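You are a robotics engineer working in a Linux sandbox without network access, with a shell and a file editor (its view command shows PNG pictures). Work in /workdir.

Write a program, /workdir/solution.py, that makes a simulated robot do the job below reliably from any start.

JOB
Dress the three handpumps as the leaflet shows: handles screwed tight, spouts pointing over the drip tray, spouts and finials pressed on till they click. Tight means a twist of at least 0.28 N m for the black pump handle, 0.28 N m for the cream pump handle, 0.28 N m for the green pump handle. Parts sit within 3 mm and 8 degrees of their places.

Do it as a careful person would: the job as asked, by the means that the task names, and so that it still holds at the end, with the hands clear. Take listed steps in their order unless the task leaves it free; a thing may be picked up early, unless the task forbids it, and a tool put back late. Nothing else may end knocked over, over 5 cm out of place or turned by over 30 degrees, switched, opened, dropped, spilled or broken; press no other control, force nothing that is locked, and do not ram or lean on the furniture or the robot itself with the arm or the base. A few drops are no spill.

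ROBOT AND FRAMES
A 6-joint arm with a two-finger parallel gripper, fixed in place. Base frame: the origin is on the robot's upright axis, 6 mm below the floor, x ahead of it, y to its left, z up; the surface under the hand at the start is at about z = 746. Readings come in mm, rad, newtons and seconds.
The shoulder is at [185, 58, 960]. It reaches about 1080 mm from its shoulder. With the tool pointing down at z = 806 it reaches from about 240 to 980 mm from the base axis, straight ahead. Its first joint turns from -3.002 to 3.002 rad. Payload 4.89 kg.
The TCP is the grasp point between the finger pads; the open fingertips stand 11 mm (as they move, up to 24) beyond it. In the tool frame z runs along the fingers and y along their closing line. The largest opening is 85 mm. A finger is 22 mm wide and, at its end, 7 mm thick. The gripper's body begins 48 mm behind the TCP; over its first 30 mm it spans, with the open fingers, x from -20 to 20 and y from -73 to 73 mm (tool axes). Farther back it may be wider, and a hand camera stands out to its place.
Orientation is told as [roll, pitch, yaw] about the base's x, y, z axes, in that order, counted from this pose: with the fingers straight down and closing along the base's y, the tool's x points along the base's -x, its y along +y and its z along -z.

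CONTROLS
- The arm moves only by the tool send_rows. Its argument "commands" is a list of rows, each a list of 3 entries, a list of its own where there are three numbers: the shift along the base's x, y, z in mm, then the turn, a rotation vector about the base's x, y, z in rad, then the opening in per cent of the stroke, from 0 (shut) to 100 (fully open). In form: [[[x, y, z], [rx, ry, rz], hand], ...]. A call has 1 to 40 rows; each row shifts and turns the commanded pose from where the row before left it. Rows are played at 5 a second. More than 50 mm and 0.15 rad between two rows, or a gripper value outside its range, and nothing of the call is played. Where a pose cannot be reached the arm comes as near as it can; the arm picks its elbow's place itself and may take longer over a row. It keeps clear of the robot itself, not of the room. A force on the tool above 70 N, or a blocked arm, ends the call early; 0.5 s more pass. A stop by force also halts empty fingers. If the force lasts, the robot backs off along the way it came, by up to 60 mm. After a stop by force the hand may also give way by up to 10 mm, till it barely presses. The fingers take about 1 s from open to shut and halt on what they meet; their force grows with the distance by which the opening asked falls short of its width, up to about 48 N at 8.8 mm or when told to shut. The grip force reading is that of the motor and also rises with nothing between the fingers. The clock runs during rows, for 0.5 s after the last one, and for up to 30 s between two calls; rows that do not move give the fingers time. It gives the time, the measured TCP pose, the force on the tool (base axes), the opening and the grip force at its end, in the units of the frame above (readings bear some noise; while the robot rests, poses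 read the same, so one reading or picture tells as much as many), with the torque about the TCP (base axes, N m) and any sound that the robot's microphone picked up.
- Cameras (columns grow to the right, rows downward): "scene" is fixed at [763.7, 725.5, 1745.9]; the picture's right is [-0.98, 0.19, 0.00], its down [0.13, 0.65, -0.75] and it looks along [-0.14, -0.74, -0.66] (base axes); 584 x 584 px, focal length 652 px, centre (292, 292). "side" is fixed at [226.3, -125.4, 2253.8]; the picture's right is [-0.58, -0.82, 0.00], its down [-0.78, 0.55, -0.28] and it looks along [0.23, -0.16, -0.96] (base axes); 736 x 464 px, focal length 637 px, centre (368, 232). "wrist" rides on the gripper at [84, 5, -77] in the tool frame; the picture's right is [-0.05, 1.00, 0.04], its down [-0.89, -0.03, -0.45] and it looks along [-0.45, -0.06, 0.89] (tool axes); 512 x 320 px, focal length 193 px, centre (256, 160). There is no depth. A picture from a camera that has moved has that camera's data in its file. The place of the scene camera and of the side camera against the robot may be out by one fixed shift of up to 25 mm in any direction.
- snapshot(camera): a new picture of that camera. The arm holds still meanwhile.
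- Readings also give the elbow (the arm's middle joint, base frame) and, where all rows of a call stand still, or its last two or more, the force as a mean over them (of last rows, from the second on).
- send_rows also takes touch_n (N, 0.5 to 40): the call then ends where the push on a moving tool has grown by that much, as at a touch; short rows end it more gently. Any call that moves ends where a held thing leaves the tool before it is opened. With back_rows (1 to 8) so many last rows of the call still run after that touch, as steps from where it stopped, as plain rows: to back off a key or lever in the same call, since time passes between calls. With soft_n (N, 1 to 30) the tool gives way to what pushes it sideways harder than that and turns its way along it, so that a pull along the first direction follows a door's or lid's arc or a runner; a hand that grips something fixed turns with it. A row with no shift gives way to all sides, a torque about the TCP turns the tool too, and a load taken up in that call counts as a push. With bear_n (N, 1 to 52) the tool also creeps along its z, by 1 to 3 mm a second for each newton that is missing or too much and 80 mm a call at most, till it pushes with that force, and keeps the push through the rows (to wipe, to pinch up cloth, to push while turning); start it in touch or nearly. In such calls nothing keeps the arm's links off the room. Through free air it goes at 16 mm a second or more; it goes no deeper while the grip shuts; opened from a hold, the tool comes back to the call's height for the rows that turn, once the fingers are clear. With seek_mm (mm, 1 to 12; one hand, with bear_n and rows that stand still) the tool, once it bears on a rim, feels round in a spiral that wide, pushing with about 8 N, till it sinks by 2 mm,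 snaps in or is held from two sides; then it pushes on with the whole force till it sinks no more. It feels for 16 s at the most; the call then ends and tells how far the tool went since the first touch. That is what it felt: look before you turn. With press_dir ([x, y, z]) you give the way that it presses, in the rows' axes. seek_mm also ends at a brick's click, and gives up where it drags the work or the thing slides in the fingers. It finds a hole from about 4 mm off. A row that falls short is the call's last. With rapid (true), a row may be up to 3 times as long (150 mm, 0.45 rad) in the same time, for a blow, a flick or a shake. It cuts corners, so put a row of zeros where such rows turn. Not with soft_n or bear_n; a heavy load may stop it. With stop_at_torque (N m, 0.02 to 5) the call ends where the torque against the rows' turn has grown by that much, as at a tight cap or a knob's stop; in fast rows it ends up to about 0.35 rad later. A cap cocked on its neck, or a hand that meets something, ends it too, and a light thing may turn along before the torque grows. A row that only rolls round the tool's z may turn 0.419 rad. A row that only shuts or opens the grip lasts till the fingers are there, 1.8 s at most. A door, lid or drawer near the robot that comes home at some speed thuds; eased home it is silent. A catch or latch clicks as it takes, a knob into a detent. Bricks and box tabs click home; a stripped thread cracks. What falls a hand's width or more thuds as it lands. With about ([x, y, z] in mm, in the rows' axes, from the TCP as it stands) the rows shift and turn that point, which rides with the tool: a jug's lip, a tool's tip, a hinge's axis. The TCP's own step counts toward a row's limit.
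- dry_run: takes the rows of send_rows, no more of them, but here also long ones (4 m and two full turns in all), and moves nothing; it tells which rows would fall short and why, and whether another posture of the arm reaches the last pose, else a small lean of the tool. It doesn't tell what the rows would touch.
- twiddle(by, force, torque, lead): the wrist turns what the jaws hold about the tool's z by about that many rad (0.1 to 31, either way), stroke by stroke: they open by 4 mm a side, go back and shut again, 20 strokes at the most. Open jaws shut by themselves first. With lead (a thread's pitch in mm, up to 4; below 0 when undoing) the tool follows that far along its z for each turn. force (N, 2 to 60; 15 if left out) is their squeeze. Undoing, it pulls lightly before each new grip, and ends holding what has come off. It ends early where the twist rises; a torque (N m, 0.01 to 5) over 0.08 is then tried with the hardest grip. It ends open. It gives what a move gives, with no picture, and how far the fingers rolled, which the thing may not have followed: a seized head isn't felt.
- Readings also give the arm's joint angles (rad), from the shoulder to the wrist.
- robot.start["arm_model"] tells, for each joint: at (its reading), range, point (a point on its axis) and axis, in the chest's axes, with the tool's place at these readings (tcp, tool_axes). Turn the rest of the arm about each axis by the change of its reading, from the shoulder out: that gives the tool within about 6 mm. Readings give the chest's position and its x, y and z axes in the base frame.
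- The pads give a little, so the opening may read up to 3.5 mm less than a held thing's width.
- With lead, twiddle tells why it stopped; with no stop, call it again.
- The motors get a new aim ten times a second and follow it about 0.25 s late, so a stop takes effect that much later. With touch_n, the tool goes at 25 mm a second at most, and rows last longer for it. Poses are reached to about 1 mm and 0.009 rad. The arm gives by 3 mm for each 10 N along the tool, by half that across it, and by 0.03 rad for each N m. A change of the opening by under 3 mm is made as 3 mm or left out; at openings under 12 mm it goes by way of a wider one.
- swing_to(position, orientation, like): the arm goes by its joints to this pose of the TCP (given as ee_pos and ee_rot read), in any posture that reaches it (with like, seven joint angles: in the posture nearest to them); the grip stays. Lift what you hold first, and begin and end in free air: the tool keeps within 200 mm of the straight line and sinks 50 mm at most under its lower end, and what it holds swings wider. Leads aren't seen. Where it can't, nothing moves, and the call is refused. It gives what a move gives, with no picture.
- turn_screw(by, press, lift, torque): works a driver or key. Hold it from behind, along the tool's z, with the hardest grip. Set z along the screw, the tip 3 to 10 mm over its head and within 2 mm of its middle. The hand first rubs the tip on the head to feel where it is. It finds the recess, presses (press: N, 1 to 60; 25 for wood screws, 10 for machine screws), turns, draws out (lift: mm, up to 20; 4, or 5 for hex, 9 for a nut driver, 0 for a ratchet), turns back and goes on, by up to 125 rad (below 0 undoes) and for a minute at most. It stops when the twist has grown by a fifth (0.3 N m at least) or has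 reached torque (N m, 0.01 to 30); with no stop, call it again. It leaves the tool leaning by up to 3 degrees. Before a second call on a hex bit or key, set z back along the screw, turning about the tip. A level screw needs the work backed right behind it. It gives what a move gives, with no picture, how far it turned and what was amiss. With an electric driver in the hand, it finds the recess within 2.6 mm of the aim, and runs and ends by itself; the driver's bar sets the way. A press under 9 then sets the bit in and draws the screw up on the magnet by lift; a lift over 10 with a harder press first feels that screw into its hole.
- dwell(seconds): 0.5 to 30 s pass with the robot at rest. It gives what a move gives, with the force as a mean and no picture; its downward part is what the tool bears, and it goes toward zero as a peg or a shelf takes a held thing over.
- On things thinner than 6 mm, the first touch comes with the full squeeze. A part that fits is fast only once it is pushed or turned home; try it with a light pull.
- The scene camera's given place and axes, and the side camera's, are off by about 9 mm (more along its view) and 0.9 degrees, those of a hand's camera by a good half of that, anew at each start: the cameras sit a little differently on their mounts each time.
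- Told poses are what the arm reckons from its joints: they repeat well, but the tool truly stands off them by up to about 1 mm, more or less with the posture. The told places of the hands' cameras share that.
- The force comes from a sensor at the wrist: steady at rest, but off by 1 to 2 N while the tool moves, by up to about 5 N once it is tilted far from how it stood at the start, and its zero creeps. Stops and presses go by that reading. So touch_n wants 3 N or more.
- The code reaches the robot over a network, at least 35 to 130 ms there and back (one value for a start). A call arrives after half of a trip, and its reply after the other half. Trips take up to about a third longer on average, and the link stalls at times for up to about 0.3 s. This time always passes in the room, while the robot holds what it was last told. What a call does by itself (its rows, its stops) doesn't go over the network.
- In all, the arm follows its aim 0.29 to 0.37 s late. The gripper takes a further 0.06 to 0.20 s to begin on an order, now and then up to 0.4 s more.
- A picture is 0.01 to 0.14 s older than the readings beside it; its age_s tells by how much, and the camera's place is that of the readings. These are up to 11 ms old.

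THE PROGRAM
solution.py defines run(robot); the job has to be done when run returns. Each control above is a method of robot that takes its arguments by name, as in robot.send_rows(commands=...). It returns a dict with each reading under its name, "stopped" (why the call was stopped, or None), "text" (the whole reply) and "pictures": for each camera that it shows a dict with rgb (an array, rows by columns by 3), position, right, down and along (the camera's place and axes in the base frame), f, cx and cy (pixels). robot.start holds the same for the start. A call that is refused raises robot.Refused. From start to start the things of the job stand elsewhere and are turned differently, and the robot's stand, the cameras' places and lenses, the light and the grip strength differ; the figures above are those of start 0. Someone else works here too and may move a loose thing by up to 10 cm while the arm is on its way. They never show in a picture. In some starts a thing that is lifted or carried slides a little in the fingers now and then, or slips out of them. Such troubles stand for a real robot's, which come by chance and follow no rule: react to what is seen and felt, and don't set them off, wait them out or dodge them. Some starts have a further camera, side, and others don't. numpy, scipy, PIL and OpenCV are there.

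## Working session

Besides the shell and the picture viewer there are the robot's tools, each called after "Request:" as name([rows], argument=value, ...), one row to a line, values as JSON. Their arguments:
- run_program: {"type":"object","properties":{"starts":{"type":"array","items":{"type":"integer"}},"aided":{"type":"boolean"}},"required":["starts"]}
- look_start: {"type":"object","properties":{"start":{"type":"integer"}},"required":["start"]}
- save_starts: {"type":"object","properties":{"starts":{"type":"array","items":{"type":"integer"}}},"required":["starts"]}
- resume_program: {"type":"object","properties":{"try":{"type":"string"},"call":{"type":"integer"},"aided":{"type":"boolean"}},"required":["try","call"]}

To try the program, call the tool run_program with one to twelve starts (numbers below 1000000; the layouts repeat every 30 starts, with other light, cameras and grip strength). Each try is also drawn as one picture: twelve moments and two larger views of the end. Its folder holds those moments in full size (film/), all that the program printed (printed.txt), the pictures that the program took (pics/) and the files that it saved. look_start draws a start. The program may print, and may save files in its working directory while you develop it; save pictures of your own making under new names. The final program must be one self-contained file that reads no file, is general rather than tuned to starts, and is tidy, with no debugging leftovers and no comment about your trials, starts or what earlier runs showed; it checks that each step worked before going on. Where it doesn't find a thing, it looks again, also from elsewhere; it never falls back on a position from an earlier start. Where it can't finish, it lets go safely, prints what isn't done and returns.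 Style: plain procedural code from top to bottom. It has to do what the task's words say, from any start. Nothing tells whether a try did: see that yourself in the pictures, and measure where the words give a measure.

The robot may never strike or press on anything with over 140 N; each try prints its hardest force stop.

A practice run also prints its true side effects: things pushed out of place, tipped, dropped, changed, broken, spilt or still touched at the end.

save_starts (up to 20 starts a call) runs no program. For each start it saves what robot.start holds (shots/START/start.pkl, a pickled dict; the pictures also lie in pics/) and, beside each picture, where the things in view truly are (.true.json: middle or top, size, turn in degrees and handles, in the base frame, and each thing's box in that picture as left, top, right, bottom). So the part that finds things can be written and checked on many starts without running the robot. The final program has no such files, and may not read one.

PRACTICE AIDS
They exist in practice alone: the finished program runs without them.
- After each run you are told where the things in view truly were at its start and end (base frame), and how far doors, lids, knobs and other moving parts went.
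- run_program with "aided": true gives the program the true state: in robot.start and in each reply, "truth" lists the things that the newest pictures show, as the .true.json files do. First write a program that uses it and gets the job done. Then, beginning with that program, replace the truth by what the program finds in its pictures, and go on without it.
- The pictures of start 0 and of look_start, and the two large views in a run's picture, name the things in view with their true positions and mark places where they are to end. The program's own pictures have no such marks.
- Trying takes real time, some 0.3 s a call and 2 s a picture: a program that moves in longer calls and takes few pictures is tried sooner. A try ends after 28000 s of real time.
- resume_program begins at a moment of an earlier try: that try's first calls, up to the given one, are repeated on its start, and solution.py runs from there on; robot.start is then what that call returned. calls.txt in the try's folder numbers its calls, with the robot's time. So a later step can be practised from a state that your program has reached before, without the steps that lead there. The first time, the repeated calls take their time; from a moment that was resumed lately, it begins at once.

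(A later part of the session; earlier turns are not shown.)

```bash
cd /workdir && cat src/g_plan.py
```

```text
# ---------------------------------------------------------------- choosing grips and moves

# Where a part can be held: the point between the pads, the closing line (None: any line across the part's axis),
# the width there, how far the fingertips pass the point, and a cost.
HOLDS = dict(
    tray=[((x, y, 14), Y, 2, 5, abs(x) / 10) for x in (0, -40, 40, -80, 80) for y in (-28, 28)],
    grid=[((x, 0, 23), X, 12, 5, 0) for x in (-55, 55)] + [((x, 0, 8), Y, 48, 4, 3 + abs(x) / 10) for x in (0, -90, 90)],
    spout=[((0, 0, 38), None, 10, 0, 0), ((0, 0, 90), None, 10, 14, 10), ((0, 0, 135), X, 10, 16, 14)]
    + [((0, y, z), None, 10, 6, cost) for y, z, cost in ((0, 56, 14), (0, 88, 15), (0, 120, 18), (62, 108, 24))],
    collar=[((0, 0, 5), None, 54, 2.5, 0)],
    clip=[((x, -35.5, 52), Y, 3.6, 10, abs(x) / 8) for x in (0, -16, 16)]
    + [((0, 0, 9), X, 25.4, 5, 6), ((0, -35.5, 50), X, 66, 12, 8), ((0, 0, 14), X, 25.4, 3, 14)],
    ferrule=[((0, 0, 14), None, 25.6, 6, 0), ((0, 0, 21), None, 25.6, 4, 4), ((0, 0, 14), Z, 27.7, 6, 8)],
    finial=[((0, 0, 8), None, 24.6, 4.5, 0), ((0, 0, 13), None, 24.6, 4, 14)],
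    handle=[((0, 0, z), None, width, 10, cost)
            for z, width, cost in ((110, 37, 0), (90, 34, 2), (126, 38, 2), (65, 29, 5), (35, 25, 10), (11, 25.6, 20), (168, 8.6, 25))])
LEDGES = dict(tray=2, grid=15, spout=36)
LEANS = (0, 12, -12, 24, -24, 33, -33, 39, -39, 45, -45, 51, -51, 58, -58, 70, -70)
SPINS = np.arange(24) * np.pi / 12
NO_PLAN = dict(cost=np.inf, later=np.inf)


def loose_parts():
    return [thing for thing in things_of(*HOLDS) if thing["pose"] is not None and not thing.get("mounted")]


def lowest(tool, width):
    return carry(tool, hand_corners(width))[..., 2].min()


def lean_cost(tool):
    return 2 * (np.arccos(min(-tool[2, 2], 1)) / (30 * DEG)) ** 2


def grips(thing, holds):
    """All ways to take a part as it lies, the best ones first."""
    rot, found = thing["pose"][:3, :3], []
    level = rot[:, 0] if abs(rot[2, 2]) > 0.9 else unit(np.cross(Z, rot[:, 2]))
    around = [(turn(rot[:, 2] * k * np.pi / 24) @ level, k % 2) for k in range(48)]
    for hold in holds:
        point, line, width, depth, cost = hold
        at, width, ledge = spot(thing, point), width * size(thing), LEDGES.get(thing["kind"], 0)
        floor = spot(thing, Z * ledge * (point[2] > ledge))[2] if upright(thing) else WORLD["table"]
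        lines = around if line is None else [(rot @ line, 0), (-rot @ line, 0)]
        for (y, odd), lean in itertools.product([(y, odd) for y, odd in lines if abs(y[2]) < 0.55], LEANS):
            z = turn(y * lean * DEG) @ unit(y * y[2] - Z)
            x = np.cross(y, z)
            short = max(floor + 2 + 11 * abs(x[2]) + (width / 2 + 7) * abs(y[2]) - at[2] - depth * z[2], 0)
            aside = np.sign(x[2]) * min(short / (abs(x[2]) + 1e-6), 8) * (abs(x[2]) > 0.1)
            lift = short - aside * x[2]
            tool = pose(at + z * (depth - fingertip(width)) + x * aside + Z * lift, np.stack([x, y, z], 1))
            grip = inverse(tool) @ thing["pose"]
            if lift < (6 if upright(thing) else min(depth - 2.5, 6)) and z[2] < -0.3:
                total = cost + 8 * odd + lift / 2 + lean_cost(tool) + 10 * abs(y[2]) + 8 * (grip[0, 3] < -45)
                found.append(dict(thing=thing, hold=hold, tool=tool, grip=grip, width=width, cost=total))
    return sorted(found, key=lambda plan: plan["cost"])


def backed_off(tool, thing, share=1.0):
    """Where the open hand goes first when it leaves a part: up, or from a spout backward, as a finger may be under its arch."""
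    return shifted(tool, 45 * share * (-tool[:3, 2] if thing["kind"] == "spout" else Z))


def squeeze(tool, opening, grip, thing, scene):
    """The cost of lowering the open hand round a part: the tighter the more; infinite if it cannot be done."""
    if tool[2, 2] > -0.3 or not reachable(tool, 0.4) or lowest(tool, opening) < WORLD["table"] + 1.5:
        return np.inf
    own, cloud = carry(tool @ grip, thing["shape"]["skin"] * size(thing)), scene["cloud"]
    near = (np.abs(cloud - carry(tool, -90 * Z))[:, :2].max(1) < 165) | (cloud[:, 2] > posture(tool)[2][1:, 2].min() - 90)
    others, gaps = cloud[near], np.inf
    cloud, least = np.vstack([own, others]), np.repeat([1.5, 2.5], [2, 9])
    if thing is ARM["held"]:
        least = np.minimum(least, hand_gaps(tool, opening, own) - 1)
    for way in (2, 14, 28, 45, 70, 100, 135, 175, 225):
        at = shifted(backed_off(tool, thing, min(way / 45, 1)), Z * max(way - 45, 0))
        gaps = np.minimum(gaps, hand_gaps(at, opening, cloud[cloud[:, 2] > at[2, 3] - 90]))
        if thing["kind"] == "spout":
            gaps = np.minimum(gaps, hand_gaps(shifted(tool, Z * way), opening, others[others[:, 2] > at[2, 3] - 90]))
        if (gaps < least).any():
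            return np.inf
    top = overhead(tool, np.vstack([hand_points(opening), carry(inverse(tool), thinned(own, 300))]), scene)
    over = at_height(backed_off(tool, thing), max(top[2, 3], tool[2, 3] + own[:, 2].max() + 25 - lowest(tool, opening)))
    if not reachable(top, 0.2) or not reachable(over, 0.2):
        return np.inf
    strain = max(40 - posture(top)[1], 0) / 10 + (0 if reachable(tool) and reachable(top, 0.5) and reachable(over, 0.5) else 15)
    failures = sum(((tool * other)[:3, 1:3].sum(0) > 0.985) @ [0.7, 0.3] for other in WORLD["failed"] if distance(tool, other) < 12)
    return 12 * (np.maximum(1 - gaps / 8, 0) ** 2).sum() + strain + 3 * failures ** 2


def best_opening(tool, plan, plays, scene):
    """The cost of the tool's pose and the opening that goes with it; less play between the pads and the part costs more."""
    best = (np.inf, 85)
    for play in plays:
        opening = min(plan["width"] + 2 * play, 85)
        best = min(best, (squeeze(tool, opening, plan["grip"], plan["thing"], scene), opening))
        if best[0] < 3:
            break
    return best


def best_goal(plan, goals, scene, known):
    """The plan completed by the best of the goal poses. Known holds the tool poses that were judged before."""
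    best = dict(plan, cost=np.inf)
    for goal in goals:
        tool = goal @ inverse(plan["grip"])
        key = (round(plan["width"]), *np.round(tool[:3] * [30, 30, 30, 0.7]).ravel())
        if key not in known:
            known[key] = best_opening(tool, plan, (8, 4), scene)
        cost = plan["cost"] + known[key][0] + lean_cost(tool)
        if cost < best["cost"]:
            best = dict(plan, goal=goal, release=known[key][1], cost=cost)
    return best


def best_plan(thing, goals, others, holds=None):
    """The cheapest way to take a part from among the others and, if goals are given, to bring it to one of them."""
    best, scene, known = NO_PLAN, scenery(others), {}
    for plan in grips(thing, holds or HOLDS[thing["kind"]]):
        if plan["cost"] >= best["cost"] - 0.5:
            break
        cost, plan["opening"] = best_opening(plan["tool"], plan, (9, 4.5), scene)
        plan["cost"] += cost
        if goals and plan["cost"] < best["cost"]:
            plan = best_goal(plan, goals, scene, known)
        if plan["cost"] < best["cost"]:
            best = plan
    return best


def covered(thing):
    """Whether another loose part lies on this one."""
    lifted = np.vstack([thinned(skin(thing), 400) + Z * rise for rise in (10, 25)])
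    return any(depth_in(other, lifted).max() > 3 for other in loose_parts()
               if other is not thing and np.linalg.norm(middle(other) - middle(thing)) < 250)


def seat_poses(seat):
    """The poses that come to the same thing at a seat."""
    spins = SPINS if seat["kind"] in ROUND else (0, np.pi) if seat["kind"] in ("tray", "grid") else (0,)
    return [rolled(seat["pose"], spin) for spin in spins]


def free_places(thing, rests, others):
    """Lists of poses at which a part could rest on the table, well clear of the others; the best place first."""
    room = np.zeros((520, 520), np.uint8)
    cv2.fillConvexPoly(room, np.int32(cells(WORLD["border"]))[::-1].T.copy(), 1)
    room = cv2.dilate(room, np.ones((7, 7)))
    room[cells(np.vstack([skin(other) for other in others]))] = 0
    room = 5 * cv2.distanceTransform(room, cv2.DIST_L2, 5)
    grid = np.mgrid[-300:1000:15, -1000:1000:15, 0:1].reshape(3, -1).T
    grid = grid[(np.abs(radius_of(grid) - 620) < 230) & (room[cells(grid)] > 30)]
    rests = [pose(rot=turn(Z * spin)) @ rest for rest in rests for spin in SPINS]
    rims = [thinned(skin(dict(thing, pose=rest)), 100) for rest in rests]
    clear = np.array([np.min([room[cells(grid + point)] for point in rim], axis=0) for rim in rims]).clip(0, 55)
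    merit = clear.max(0) - 0.02 * np.linalg.norm((grid - middle(thing))[:, :2], axis=1) - 0.05 * np.abs(radius_of(grid) - 620)
    for _ in range(8):
        k = merit.argmax()
        merit[np.linalg.norm(grid - grid[k], axis=1) < 70] = -999
        yield [shifted(rest, grid[k]) for rest, gap in zip(rests, clear[:, k]) if gap > max(20, 0.6 * clear[:, k].max())]


def free_holes(spout):
    """Lists of poses in which a spout could stand for the time being, one for each empty socket and cup."""
    others = cKDTree(scenery(neighbours(spout))["cloud"])
    for foot in spout_holes(*things_of("plinth", "spout rack")):
        stands = [dict(spout, pose=pose(foot, turn(Z * spin))) for spin in SPINS]
        if np.hypot(*(foot - spout["pose"][:3, 3])[:2]) > 20:
            yield [stand["pose"] for stand in stands if others.query(skin(stand)[skin(stand)[:, 2] > foot[2] + 40])[0].min() > 12]


def parking_places(thing, rests, seats):
    """Lists of poses in which a part could be left.

    A spout goes into a hole, unless it keeps missing holes as it is held now. A held tray or grid goes back to where it lay.
    """
    held = thing is ARM["held"]
    holes = free_holes(thing) if thing["kind"] == "spout" and not (held and thing["tries"] > 1) else []
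    back = [[thing["lay"]]] if held and thing["kind"] in ("tray", "grid") else []
    return filter(None, itertools.chain(holes, back, free_places(thing, rests, neighbours(ARM["held"]) + seats)))


def set_down_rests(thing):
    """How a part is best put on the table, where handles and spouts lie and all else stands; failing that, as it lay."""
    as_it_lay = resting(thing, turn_between(pose(), thing["lay" if thing is ARM["held"] else "pose"]) / DEG)
    if thing["kind"] == "handle":
        return [rolled(resting(thing, (87, 0, 0)), np.pi / 2 - heading(thing["pose"][2, :2]))], [as_it_lay]
    tilts = [(0, 90, 0), (0, -90, 0), (-55, 0, 0)] if thing["kind"] == "spout" else [(0, 0, 0)]
    return [resting(thing, tilt) for tilt in tilts], [as_it_lay]


def fixtures():
    return [thing for thing in neighbours(None) if thing["kind"] not in HOLDS or thing.get("mounted")]


def last_seat(thing, seats):
    return max(k for k, seat in enumerate(seats) if seat["shape"] is thing["shape"])


def seats_before(thing, seats):
    """The seats that are still empty, but will be filled when the last part like this one is fetched."""
    return [seat for seat in seats[:last_seat(thing, seats)] if "part" not in seat]


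def plan_aside(thing, seats):
    """A plan that puts a part on a free place, from which it can well be brought to its seat."""
    if covered(thing) or best_plan(thing, None, neighbours(thing))["cost"] == np.inf:
        return NO_PLAN
    options = []
    for rests in set_down_rests(thing):
        for goals in parking_places(thing, rests, seats):
            if thing["kind"] == "handle":
                goals = sorted(goals, key=lambda goal: goal[:3, 2] @ (goal[:3, 3] - ARM["base"]))[:len(goals) // 4 + 1]
            plan = best_plan(thing, goals, neighbours(thing))
            if plan["cost"] < np.inf:
                parked, ends = dict(thing, pose=plan["goal"]), seat_poses(seats[last_seat(thing, seats)])
                filled = [seat for seat in seats_before(thing, seats) if gap_between(seat, parked) > 3]
                plan["later"] = best_plan(parked, ends, fixtures() + filled)["cost"]
                options.append((plan["later"] + plan["cost"] / 4, plan))
                if min(map(first, options)) < 14 + 3 * len(options):
                    break
        if options:
            return min(options, key=first)[1]
    return NO_PLAN


def gap_between(a, b):
    return cKDTree(skin(a)[:, :2]).query(thinned(skin(b), 500)[:, :2])[0].min()


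def with_room(thing, goals, plan, seats, depth):
    """The plan for a part or, where that saves enough, a plan that first sets aside a loose part that hems it in."""
    free = best_plan(thing, goals, fixtures()) if depth and plan["cost"] > 14 else plan
    for other in sorted(loose_parts(), key=lambda other: gap_between(thing, other)) if free["cost"] + 12 < plan["cost"] else []:
        tight = squeeze(free["tool"], free["opening"], free["grip"], thing, scenery([other])) == np.inf
        if other is not thing and (tight or covered(thing) and gap_between(thing, other) < 3):
            clearing = with_room(other, None, plan_aside(other, seats), seats, depth - 1)
            if clearing["cost"] + free["cost"] + 12 < plan["cost"]:
                return clearing
    return plan


def in_the_way(thing, seats):
    """Whether a part lies on the plinth, or could hardly be taken any more when its turn comes."""
    if thing["kind"] == "handle" and gap_between(things_of("plinth")[0], thing) < 3:
        return True
    if any(gap_between(seat, thing) < 3 for seat in seats_before(thing, seats) if seat["shape"] is not thing["shape"]):
        return True
    later = best_plan(thing, None, fixtures() + seats_before(thing, seats))["cost"]
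    return later > 12 and later > best_plan(thing, None, fixtures())["cost"] + 8


def propped_handles():
    """The handles that lie on something, and may hide a part."""
    return [thing for thing in loose_parts() if thing["kind"] == "handle" and middle(thing)[2] > WORLD["table"] + 21 * size(thing)]


def next_move(seat, seats):
    """The next move toward filling a seat: the part to its seat or to where it can be gripped better, or some part out of the way."""
    for thing in loose_parts():
        if thing.get("approved") is not thing["pose"]:
            if in_the_way(thing, seats):
                plan = with_room(thing, None, plan_aside(thing, seats), seats, 2)
                if plan["cost"] < np.inf:
                    return plan
            thing["approved"] = thing["pose"]
    parts, goals = [thing for thing in loose_parts() if thing["shape"] is seat["shape"]], seat_poses(seat)
    parts = [thing for thing in parts if gap_between(seat, thing) < 3] or parts
    plans = [NO_PLAN] + [best_plan(thing, goals, neighbours(thing)) for thing in parts if not covered(thing)]
    best = dict(min(plans, key=lambda plan: plan["cost"]), seat=seat)
    if best["cost"] < np.inf:
        best = with_room(best["thing"], goals, best, seats, 2)
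        aside = plan_aside(best["thing"], seats) if "seat" in best and best["cost"] > 20 else NO_PLAN
        return aside if aside["cost"] + aside["later"] + 8 < best["cost"] else best
    for thing in parts or propped_handles():
        plans.append(with_room(thing, None, plan_aside(thing, seats), seats, 2))
    return min(plans, key=lambda plan: plan["cost"])
```

```bash
cd /workdir && cat src/h_work.py
```

```text
# ---------------------------------------------------------------- taking and putting

# A part's height over its seat at which it first meets it, below which it has entered, and below which it is home.
ENTRIES = dict(tray=(7, 12, 2.3), grid=(16, 8, 2.5), spout=(17, 10, 5), collar=(43.5, 12, 4), clip=(58.5, 9.5, 4),
               ferrule=(42.5, 12.5, 4), handle=(14, 11.5, 10.5), finial=(9.5, 6, 5))
SNAPPING = ("spout", "finial")
FLOORS = dict(tray=4, grid=15.8)


def lower(thing, *targets):
    """Go through poses down to a part. Anything in the way speaks against the place that the part is believed to have."""
    poses = [p for leg in zip((ARM["aim"],) + targets, targets) for p in route(*leg, 5)]
    if not play(poses + poses[-1:], touch_n=6):
        trim(targets[-1])
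    elif distance(ARM["tool"], targets[-1]) > 2:
        thing["score"] = 0
        raise RuntimeError(f"the hand met something on its way down to the {name(thing)}")


def let_go():
    """If the hand is at a part, open it and draw it back."""
    if ARM["leave"] is not None:
        thing, opening = ARM["leave"]
        ARM.update(held=None, leave=None)
        jaws(opening)
        move(backed_off(ARM["aim"], thing), 10)


def stayed(thing):
    return support(thing, [snap()]) > 0.3


def confirm(thing, view, strict, lenient):
    """Doubt a part's place if the picture does not bear it out. After two such doubts the part is judged leniently."""
    if support(thing, [view]) < (strict if thing["doubts"] < 2 else lenient):
        thing.update(doubted=True, doubts=thing["doubts"] + 1)
        raise RuntimeError(f"the {name(thing)} is not where it was")


def check_on(thing):
    """Look whether a part and those around it still lie where they were, and refine its place by the new picture."""
    view = snap()
    settle(thing, thing["views"] + [view], (3, 2, 2))
    confirm(thing, view, 0.48, 0.3)
    thing["score"] = max(thing["score"], match(thing, [view], 3))
    for other in loose_parts():
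        if gap_between(thing, other) < 180:
            confirm(other, view, 0.25, 0)


def grasp(plan):
    thing = plan["thing"]
    require(travel(backed_off(plan["tool"], thing), plan["opening"]), f"there is no way to the {name(thing)}")
    for shares in ((1, 0), (0,)):
        check_on(thing)
        tool = thing["pose"] @ inverse(plan["grip"])
        require(distance(tool, plan["tool"]) < 6, f"the {name(thing)} has shifted")
        ARM["leave"] = thing, plan["opening"]
        lower(thing, *(backed_off(tool, thing, share) for share in shares))
    thing["tare"] = weight()
    jaws(0)
    thing["score"] = float(abs(ARM["width"] + 1 - plan["width"]) < 4.5 and ARM["width"] >= 1)
    require(thing["score"], f"the fingers did not close on the {name(thing)}")
    grip = inverse(ARM["tool"]) @ thing["pose"]
    grip = shifted(grip, -Y * carry(grip, np.array(plan["hold"][0]) * size(thing)))
    ARM.update(held=thing, grip=grip, touched=thing)
    thing.update(pose=ARM["tool"] @ grip, lay=thing["pose"], taken=grip, gripped=ARM["width"], pinched=plan["hold"][0],
                 sag=-ARM["tool"][2, :3], views=[], clicked=False, felt=False, tries=0)


def lies_flat(rack):
    """Whether the rack still lies on the table, though perhaps nudged."""
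    view = snap()
    if support(rack, [view]) < 0.35:
        fit(rack, [view], (2, 2, 0, 0, 0, 1), (8, 7, 6, 5, 4, 3))
    return support(rack, [view]) > 0.3


def lift(thing):
    """Lift the held part clear. A spout is set straight first, and rocked if the weight or the picture shows its rack clinging to it."""
    if thing["kind"] != "spout" or not upright(thing):
        move(shifted(ARM["aim"], 30 * Z), 5)
        return
    foot, rack = spot(thing, 9 * Z), things_of("spout rack")[0]
    straight = turned(ARM["aim"], np.cross(thing["pose"][:3, 2], Z), foot)
    for rock, heavy in ((0, 2.7), (1.5 * DEG, 3.2), (3 * DEG, 4)):
        move(straight, 3, touch_n=8)
        rises = np.arange(ARM["aim"][2, 3] - straight[2, 3] + 1, 22, 1 if rock else 4)
        play([shifted(turned(straight, rock * turn(Z * rise) @ X, foot), Z * rise) for rise in rises])
        move(shifted(straight, 34 * Z), 5)
        if weight() - thing["tare"] < heavy and (rack["pose"] is None or lies_flat(rack)):
            return
    move(straight, 3, touch_n=8)
    let_go()
    raise RuntimeError("the spout did not come out of its rack")


def slide_match(thing, view):
    """How much of the outline lies on edges, counting those parts that tell of a slide between the pads."""
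    index = outline(thing, view, [])
    if len(index) < 5:
        return 0
    _, slope, offset, clarity, length = edge_offsets(thing, view, index, 2)
    weight = length * np.sqrt(1.001 - (unit(slope) @ ARM["tool"][:3, 1]) ** 2)
    return (weight * clarity * np.exp(-offset ** 2)).sum() / (weight.sum() + 5)


def slides(taken, pads):
    """The ways in which a held part may have moved, as turns about the pads' middle and shifts: a little, or a long way down."""
    step = 3.5 / np.linalg.norm(carry(inverse(pads), skin(taken))[:, ::2], axis=1).max()
    turns = step * np.arange(-int(15 * DEG / step), int(15 * DEG / step) + 1)
    sag = pads[:3, :3] @ taken["sag"]
    short = [0 * Z] + [down * far for down in [-Z] + [sag] * int(sag[2] > -0.9) for far in (3, 6, 9)]
    room = ((carry(ARM["tool"], fingertip(ARM["width"]) * Z) - skin(taken)) @ sag).max()
    long = [sag * far for far in np.arange(12, min(room - 5, 34), 3)]
    return [*itertools.product(turns, short), *itertools.product(turns[np.abs(turns) < 5 * DEG], long)]


def look_in_hand(thing, missed=()):
    """See whether the held part has sunk or turned between the pads, and correct the grip where the picture clearly shows it.

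    Grips like those with which the part has missed its seat count as less likely.
    """
    view, tool = snap(), ARM["tool"]
    taken, believed = dict(thing, pose=tool @ thing["taken"]), thing["pose"]
    pads = pose(spot(taken, thing["pinched"]), tool[:3, :3])
    guesses, fits = [(0.0, taken["pose"]), (0.02, believed)], []
    for angle, slide in slides(taken, pads):
        thing["pose"] = shifted(turned(taken["pose"], tool[:3, 1] * angle, pads[:3, 3]), slide)
        fit(thing, [view], (0.25, 0.1, 0.25, 0, 0.25, 0), (3, 2, 2), pads)
        moved = np.hypot(np.linalg.norm(slide) if np.linalg.norm(slide) < 10 else 6, angle / DEG)
        guesses.append((0.13 + 0.008 * moved, thing["pose"]) if moved else (0.0, thing["pose"]))
    for doubt, thing["pose"] in guesses:
        shown = max(slide_match(thing, view), 0.15 * (thing["pose"] is believed))
        misses = sum(np.hypot(*(tool @ grip - thing["pose"])[:2, 3]) < 4 for grip in missed)
        fits.append((shown - doubt - 0.07 * misses, thing["pose"] if doubt else taken["pose"]))
    thing["pose"] = max(fits, key=first)[1]
    ARM["grip"] = inverse(tool) @ thing["pose"]


def height_over(thing, goal):
    return (thing["pose"][2, 3] - goal[2, 3]) / size(thing)


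def walls_felt(way, force):
    """The tool's poses just short of the walls that the held part meets when it is eased up and shifted to either side."""
    begin, found = shifted(ARM["tool"], Z), []
    move(begin, 5)
    for step in np.outer((1, -1), unit(way * [1, 1, 0])):
        if move(shifted(begin, 8 * step), 1.5, touch_n=force):
            found.append(shifted(ARM["tool"], -1.5 * step))
        move(begin, 5)
    return found


def in_recess(tray):
    """Whether the tray lies between both ends of its recess; it is left midway. An end that rests on the rim is drawn off it."""
    ends = walls_felt(tray["pose"][:3, 0], 7)
    if len(ends) == 1:
        move(ends[0], 2.5)
        move(shifted(ends[0], -10 * Z), 2.5, touch_n=9)
        ends = walls_felt(tray["pose"][:3, 0], 7)
    if len(ends) == 2:
        move(shifted(ends[0], (ends[1] - ends[0])[:3, 3] / 2), 2.5)
    return len(ends) == 2


def taken_in(thing, goal):
    """Whether the part that was let down is in its seat rather than on or beside it. The tray and the grid have play, and are centred."""
    if height_over(thing, goal) > ENTRIES[thing["kind"]][1]:
        return False
    if thing["kind"] in ("tray", "grid"):
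        trim(at_height(goal @ inverse(ARM["grip"]), ARM["tool"][2, 3] + 0.7))
    if thing["kind"] == "spout" and depth_in(things_of("plinth")[0], goal[None, :3, 3])[0] > 0:
        return len(walls_felt(ARM["tool"][:3, 1], 4)) == 2
    return thing["kind"] != "tray" or in_recess(thing)


def feel_for_hole(thing, goal, reach):
    """Search round the goal: with a handle, which its thread stops dead, by light taps; with other parts by sliding on the rim."""
    if thing["kind"] != "handle":
        play([ARM["aim"]] * 5, bear_n=8, seek_mm=reach, press_dir=[0, 0, -1])
        return
    centre = at_height(goal @ inverse(ARM["grip"]), ARM["tool"][2, 3] + 3)
    for k in range(1, 4 * reach + 1):
        over = shifted(centre, turn(Z * 2.4 * k) @ X * np.sqrt(k * reach) / 2)
        if play([at_height(ARM["aim"], over[2, 3]), over, over], touch_n=8):
            return
        move(shifted(over, -10 * Z), 2, touch_n=9)
        if ARM["tool"][2, 3] < over[2, 3] - 6:
            return


def insert(thing, goal):
    """Bring the held part over its seat and let it down by feel."""
    meets, _, home = ENTRIES[thing["kind"]]
    above, missed = shifted(goal, Z * (meets * size(thing) + 7)), []
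    thing["tries"] += 1
    for reaches in ((3, 5), (5,), (5, 9)):
        for look in (True, False):
            if not move(above @ inverse(ARM["grip"]), 5, touch_n=5):
                trim(above @ inverse(ARM["grip"]))
            if look:
                look_in_hand(thing, missed)
        for reach in (0,) + reaches:
            if reach:
                feel_for_hole(thing, goal, reach)
            touched = move(shifted(ARM["aim"], Z * (goal[2, 3] - thing["pose"][2, 3] - 9)), 2.5, touch_n=4)
            require(height_over(thing, goal) < meets + 15, f"something is in the way of the {name(thing)}")
            if not touched or height_over(thing, goal) < home:
                break
        thing["felt"] = bool(touched) and taken_in(thing, goal)
        if thing["felt"]:
            return
        missed.append(ARM["grip"])
        move(shifted(ARM["aim"], Z * (above[2, 3] + 10 - thing["pose"][2, 3])), 5)
    raise RuntimeError(f"the {name(thing)} did not go into its seat")


def press(thing):
    """Push straight down, harder and harder and giving way sideways, till the part clicks; then ease off."""
    begin = ARM["tool"]
    for _ in range(14):
        if thing["clicked"] or ARM["force"][2] > 58 or distance(begin, ARM["tool"]) > 7:
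            break
        move(shifted(ARM["aim"], [*(0.12 * ARM["force"][:2]), -min((63 - ARM["force"][2]) / 3.3, 5)]), 2.6)
    move(ARM["tool"], 5)


def put(plan, goals):
    """Carry the held part to the plan's goal, or to another of the goals if it has slid too far for that, and leave it there."""
    thing = plan["thing"]
    for _ in range(3):
        require(travel(plan["goal"] @ inverse(ARM["grip"]), 0), f"there is no way for the {name(thing)}")
        look_in_hand(thing)
        if distance(inverse(plan["grip"]), inverse(ARM["grip"])) < 3 and np.linalg.norm(turn_between(plan["grip"], ARM["grip"])) < 3 * DEG:
            break
        plan = best_goal(dict(plan, grip=ARM["grip"]), goals, scenery(neighbours(thing)), {})
        require(plan["cost"] < np.inf, f"the {name(thing)} has slid too far in the fingers")
    ARM["leave"] = thing, plan["release"]
    if "seat" in plan or thing["kind"] == "spout" and plan["goal"][2, 2] > 0.99:
        insert(thing, plan["goal"])
    elif not move(shifted(plan["goal"], 12 * Z) @ inverse(ARM["grip"]), 5, touch_n=5):
        move(shifted(ARM["aim"], -40 * Z), 2.5, touch_n=4)
    if "seat" in plan and thing["kind"] in SNAPPING:
        thing["presses"] = 0
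        press(thing)
    let_go()
    thing["pose"] = shifted(plan["goal"], 6 * Z) if "seat" in plan and thing["kind"] == "handle" else plan["goal"]
    require(stayed(thing), f"the {name(thing)} is not where it was put")


# ---------------------------------------------------------------- fastening

def hand_over(thing, height, roll, opening):
    """Lower the upright hand over a part on a pump till the TCP is at this height on it, with the last joint at this angle."""
    tool = hand_pose(thing["pose"][:3, 3] + Z * height, 0)
    tool = rolled(tool, roll - posture(tool)[0][5])
    require(travel(tool, opening), f"there is no way to the {name(thing)}")
    ARM["leave"] = thing, opening
    lower(thing, tool)
    return tool


def screw_tight(handle):
    """Spin a handle down its thread in long strokes from above, then tighten it by the twist that the wrist feels."""
    width = 38 * size(handle)
    begin = hand_over(handle, 116 * size(handle) + fingertip(width), -2.7, width + 20)
    for _ in range(9):
        jaws(0)
        require(abs(ARM["width"] - width) < 6, f"the fingers did not close on the {name(handle)}")
        stopped = play([rolled(ARM["aim"], 0.15 * k) for k in range(1, 37)], bear_n=6, stop_at_torque=0.25)
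        if stopped:
            stopped = note(ARM["robot"].twiddle(by=3, force=40, torque=0.45))["stopped"]
        jaws(width + 20)
        if "rose to the torque" in str(stopped):
            return let_go()
        back = -2.7 - posture(ARM["aim"])[0][5]
        play([rolled(ARM["aim"], back * k / 15) for k in range(1, 16)], rapid=True)
        move(begin, 5)
        trim(begin)
    raise RuntimeError(f"the {name(handle)} did not get tight")


def press_home(thing):
    """Press a spout by its nut, or a finial with the shut fingertips."""
    if thing["kind"] == "spout":
        plan = best_plan(thing, None, neighbours(thing), HOLDS["spout"][:1])
        require(plan["cost"] < np.inf, "the hand does not get at the spout's nut")
        grasp(plan)
    else:
        ARM["touched"] = thing
        hand_over(thing, 29 * size(thing) + fingertip(0) + 10, 0, 0)
        move(shifted(ARM["aim"], -16 * Z), 2.5, touch_n=4)
    thing["presses"] += 1
    press(thing)
    let_go()
    require(thing["clicked"], f"the {name(thing)} did not click")


def feel_level(thing):
    """Touch the tray or the grid near both ends, to be sure that it lies as deep as it should."""
    floor = FLOORS[thing["kind"]]
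    for x in (-115, 115):
        plan = best_plan(thing, None, neighbours(thing), [((x * share, 0, floor + 14), None, 0, 0, 9 - 9 * share) for share in (1, 0.6)])
        if plan["cost"] < np.inf and travel(plan["tool"], plan["opening"]):
            ARM["leave"] = thing, plan["opening"]
            if not move(plan["tool"], 5, touch_n=6):
                move(shifted(plan["tool"], -26 * Z), 2, touch_n=5)
            height = lowest(ARM["tool"], ARM["width"]) - spot(thing, floor * Z)[2]
            let_go()
            thing["felt"] = abs(height) < (2.5 if thing["doubts"] < 2 else 4)
            thing["doubts"] += not thing["felt"]
            require(thing["felt"], f"the {name(thing)} does not lie level in its seat")


def seated(thing, seat):
    """Whether a part sits in a seat, though perhaps not yet fastened. For the tray and the grid, pictures alone do not tell."""
    if thing["shape"] is not seat["shape"] or thing["kind"] in ("tray", "grid") and not thing["felt"]:
        return False
    off = min(np.linalg.norm(turn_between(thing["pose"], goal)) for goal in seat_poses(seat))
    return (np.linalg.norm((thing["pose"] - seat["pose"])[:2, 3]) < 5 and off < (12 if thing["kind"] in ROUND else 6) * DEG
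            and height_over(thing, seat["pose"]) < ENTRIES[thing["kind"]][1])


# ---------------------------------------------------------------- the job

def free_hand(seats):
    """Put what the hand still holds on a free place, or else down where it is, and draw the hand back."""
    thing = ARM["held"]
    if thing is None:
        return let_go()
    held = dict(thing=thing, grip=ARM["grip"], width=ARM["width"], cost=0)
    thing["doubted"] = True
    for rise, rests in itertools.product((0, 5, 14), set_down_rests(thing)):
        for places in parking_places(thing, rests, seats):
            goals = [shifted(place, Z * rise) for place in places]
            plan = best_goal(held, goals, scenery(neighbours(thing)), {})
            if plan["cost"] < np.inf:
                return put(plan, goals)
    leave_here()


def leave_here():
    """Let what the hand holds down till it rests on something, and let go."""
    if ARM["held"] is not None:
        move(shifted(ARM["aim"], Z * (WORLD["table"] - 5 - skin(ARM["held"])[:, 2].min())), 5, touch_n=4)
    let_go()


def suspects(seat):
    """The parts whose places are in doubt when there is no move for a seat: those that fit it, and faint finds next to them."""
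    parts = [thing for thing in loose_parts() if thing["shape"] is seat["shape"]]
    return parts + [thing for thing in loose_parts() if thing["score"] <= SURE and any(gap_between(part, thing) < 40 for part in parts)]


def work_on(seat, seats):
    """Make one move toward filling a seat. A part is in doubt while it is handled, and is looked for if that went wrong."""
    free_hand(seats)
    for thing in WORLD["things"]:
        if thing.get("doubted") or thing["pose"] is None and thing["shape"] is seat["shape"]:
            look_again(thing, seats)
    thing = next((part for part in loose_parts() if seated(part, seat) and (part["clicked"] or part["presses"] < 2)), None)
    if thing is not None:
        thing["doubted"] = True
        if thing["kind"] in ("tray", "grid"):
            thing["pose"] = seat["pose"]
            feel_level(thing)
        elif thing["kind"] == "handle":
            screw_tight(thing)
        elif thing["kind"] in SNAPPING and not thing["clicked"]:
            press_home(thing)
        thing.update(pose=seat["pose"], mounted=True, doubted=False)
        seat["part"] = thing
        return
    plan = next_move(seat, seats)
    for thing in [plan["thing"]] if plan["cost"] < np.inf else suspects(seat):
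        thing["doubted"] = True
    require(plan["cost"] < np.inf, "no such part lies where the hand can take it")
    WORLD["failed"] += [plan["tool"], plan["goal"] @ inverse(plan["grip"])]
    grasp(plan)
    lift(plan["thing"])
    look_in_hand(plan["thing"])
    put(plan, seat_poses(seat) if "seat" in plan else [plan["goal"]])
    del WORLD["failed"][-2:]
    plan["thing"]["doubted"] = "seat" not in plan


def attempt(step, *arguments):
    """Carry out a step. Tells whether it went without trouble."""
    try:
        step(*arguments)
    except (RuntimeError, ARM["robot"].Refused) as trouble:
        print(f"Trouble: {trouble}.")
        return False
    return True


def fill(seat, seats):
    """Get a part into a seat and fasten it. Tells whether that was done."""
    troubles = 0
    for _ in range(30):
        if "part" not in seat and troubles < 14:
            troubles += not attempt(work_on, seat, seats)
    return "part" in seat


def inspect(seats):
    """Look at the pumps from three sides; a seat whose part does not show there counts as empty."""
    plinth, views = things_of("plinth")[0], []
    for side in (-90, 0, 90):
        views += picture_of(spot(plinth, (0, 50, 120)), heading(plinth["pose"][:3, 1]) + side * DEG, 40, 320)
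    for seat in seats:
        if "part" in seat and support(seat["part"], views) < 0.25:
            del seat["part"]


def run(robot):
    learn_arm(robot)
    home, seats = at_radius(ARM["tool"], 420), []
    if not any(attempt(survey, seats) for _ in range(3)):
        print("Not done: no part is fitted.")
        return
    for seat in seats:
        if not fill(seat, seats):
            break
    if not attempt(free_hand, seats):
        attempt(leave_here)
    attempt(inspect, seats)
    attempt(travel, at_height(home, WORLD["table"] + 430), 85)
    undone = [name(seat) for seat in seats if "part" not in seat]
    print("Not done: " + ", ".join(undone) + "." if undone else "The three pumps are dressed.")
```

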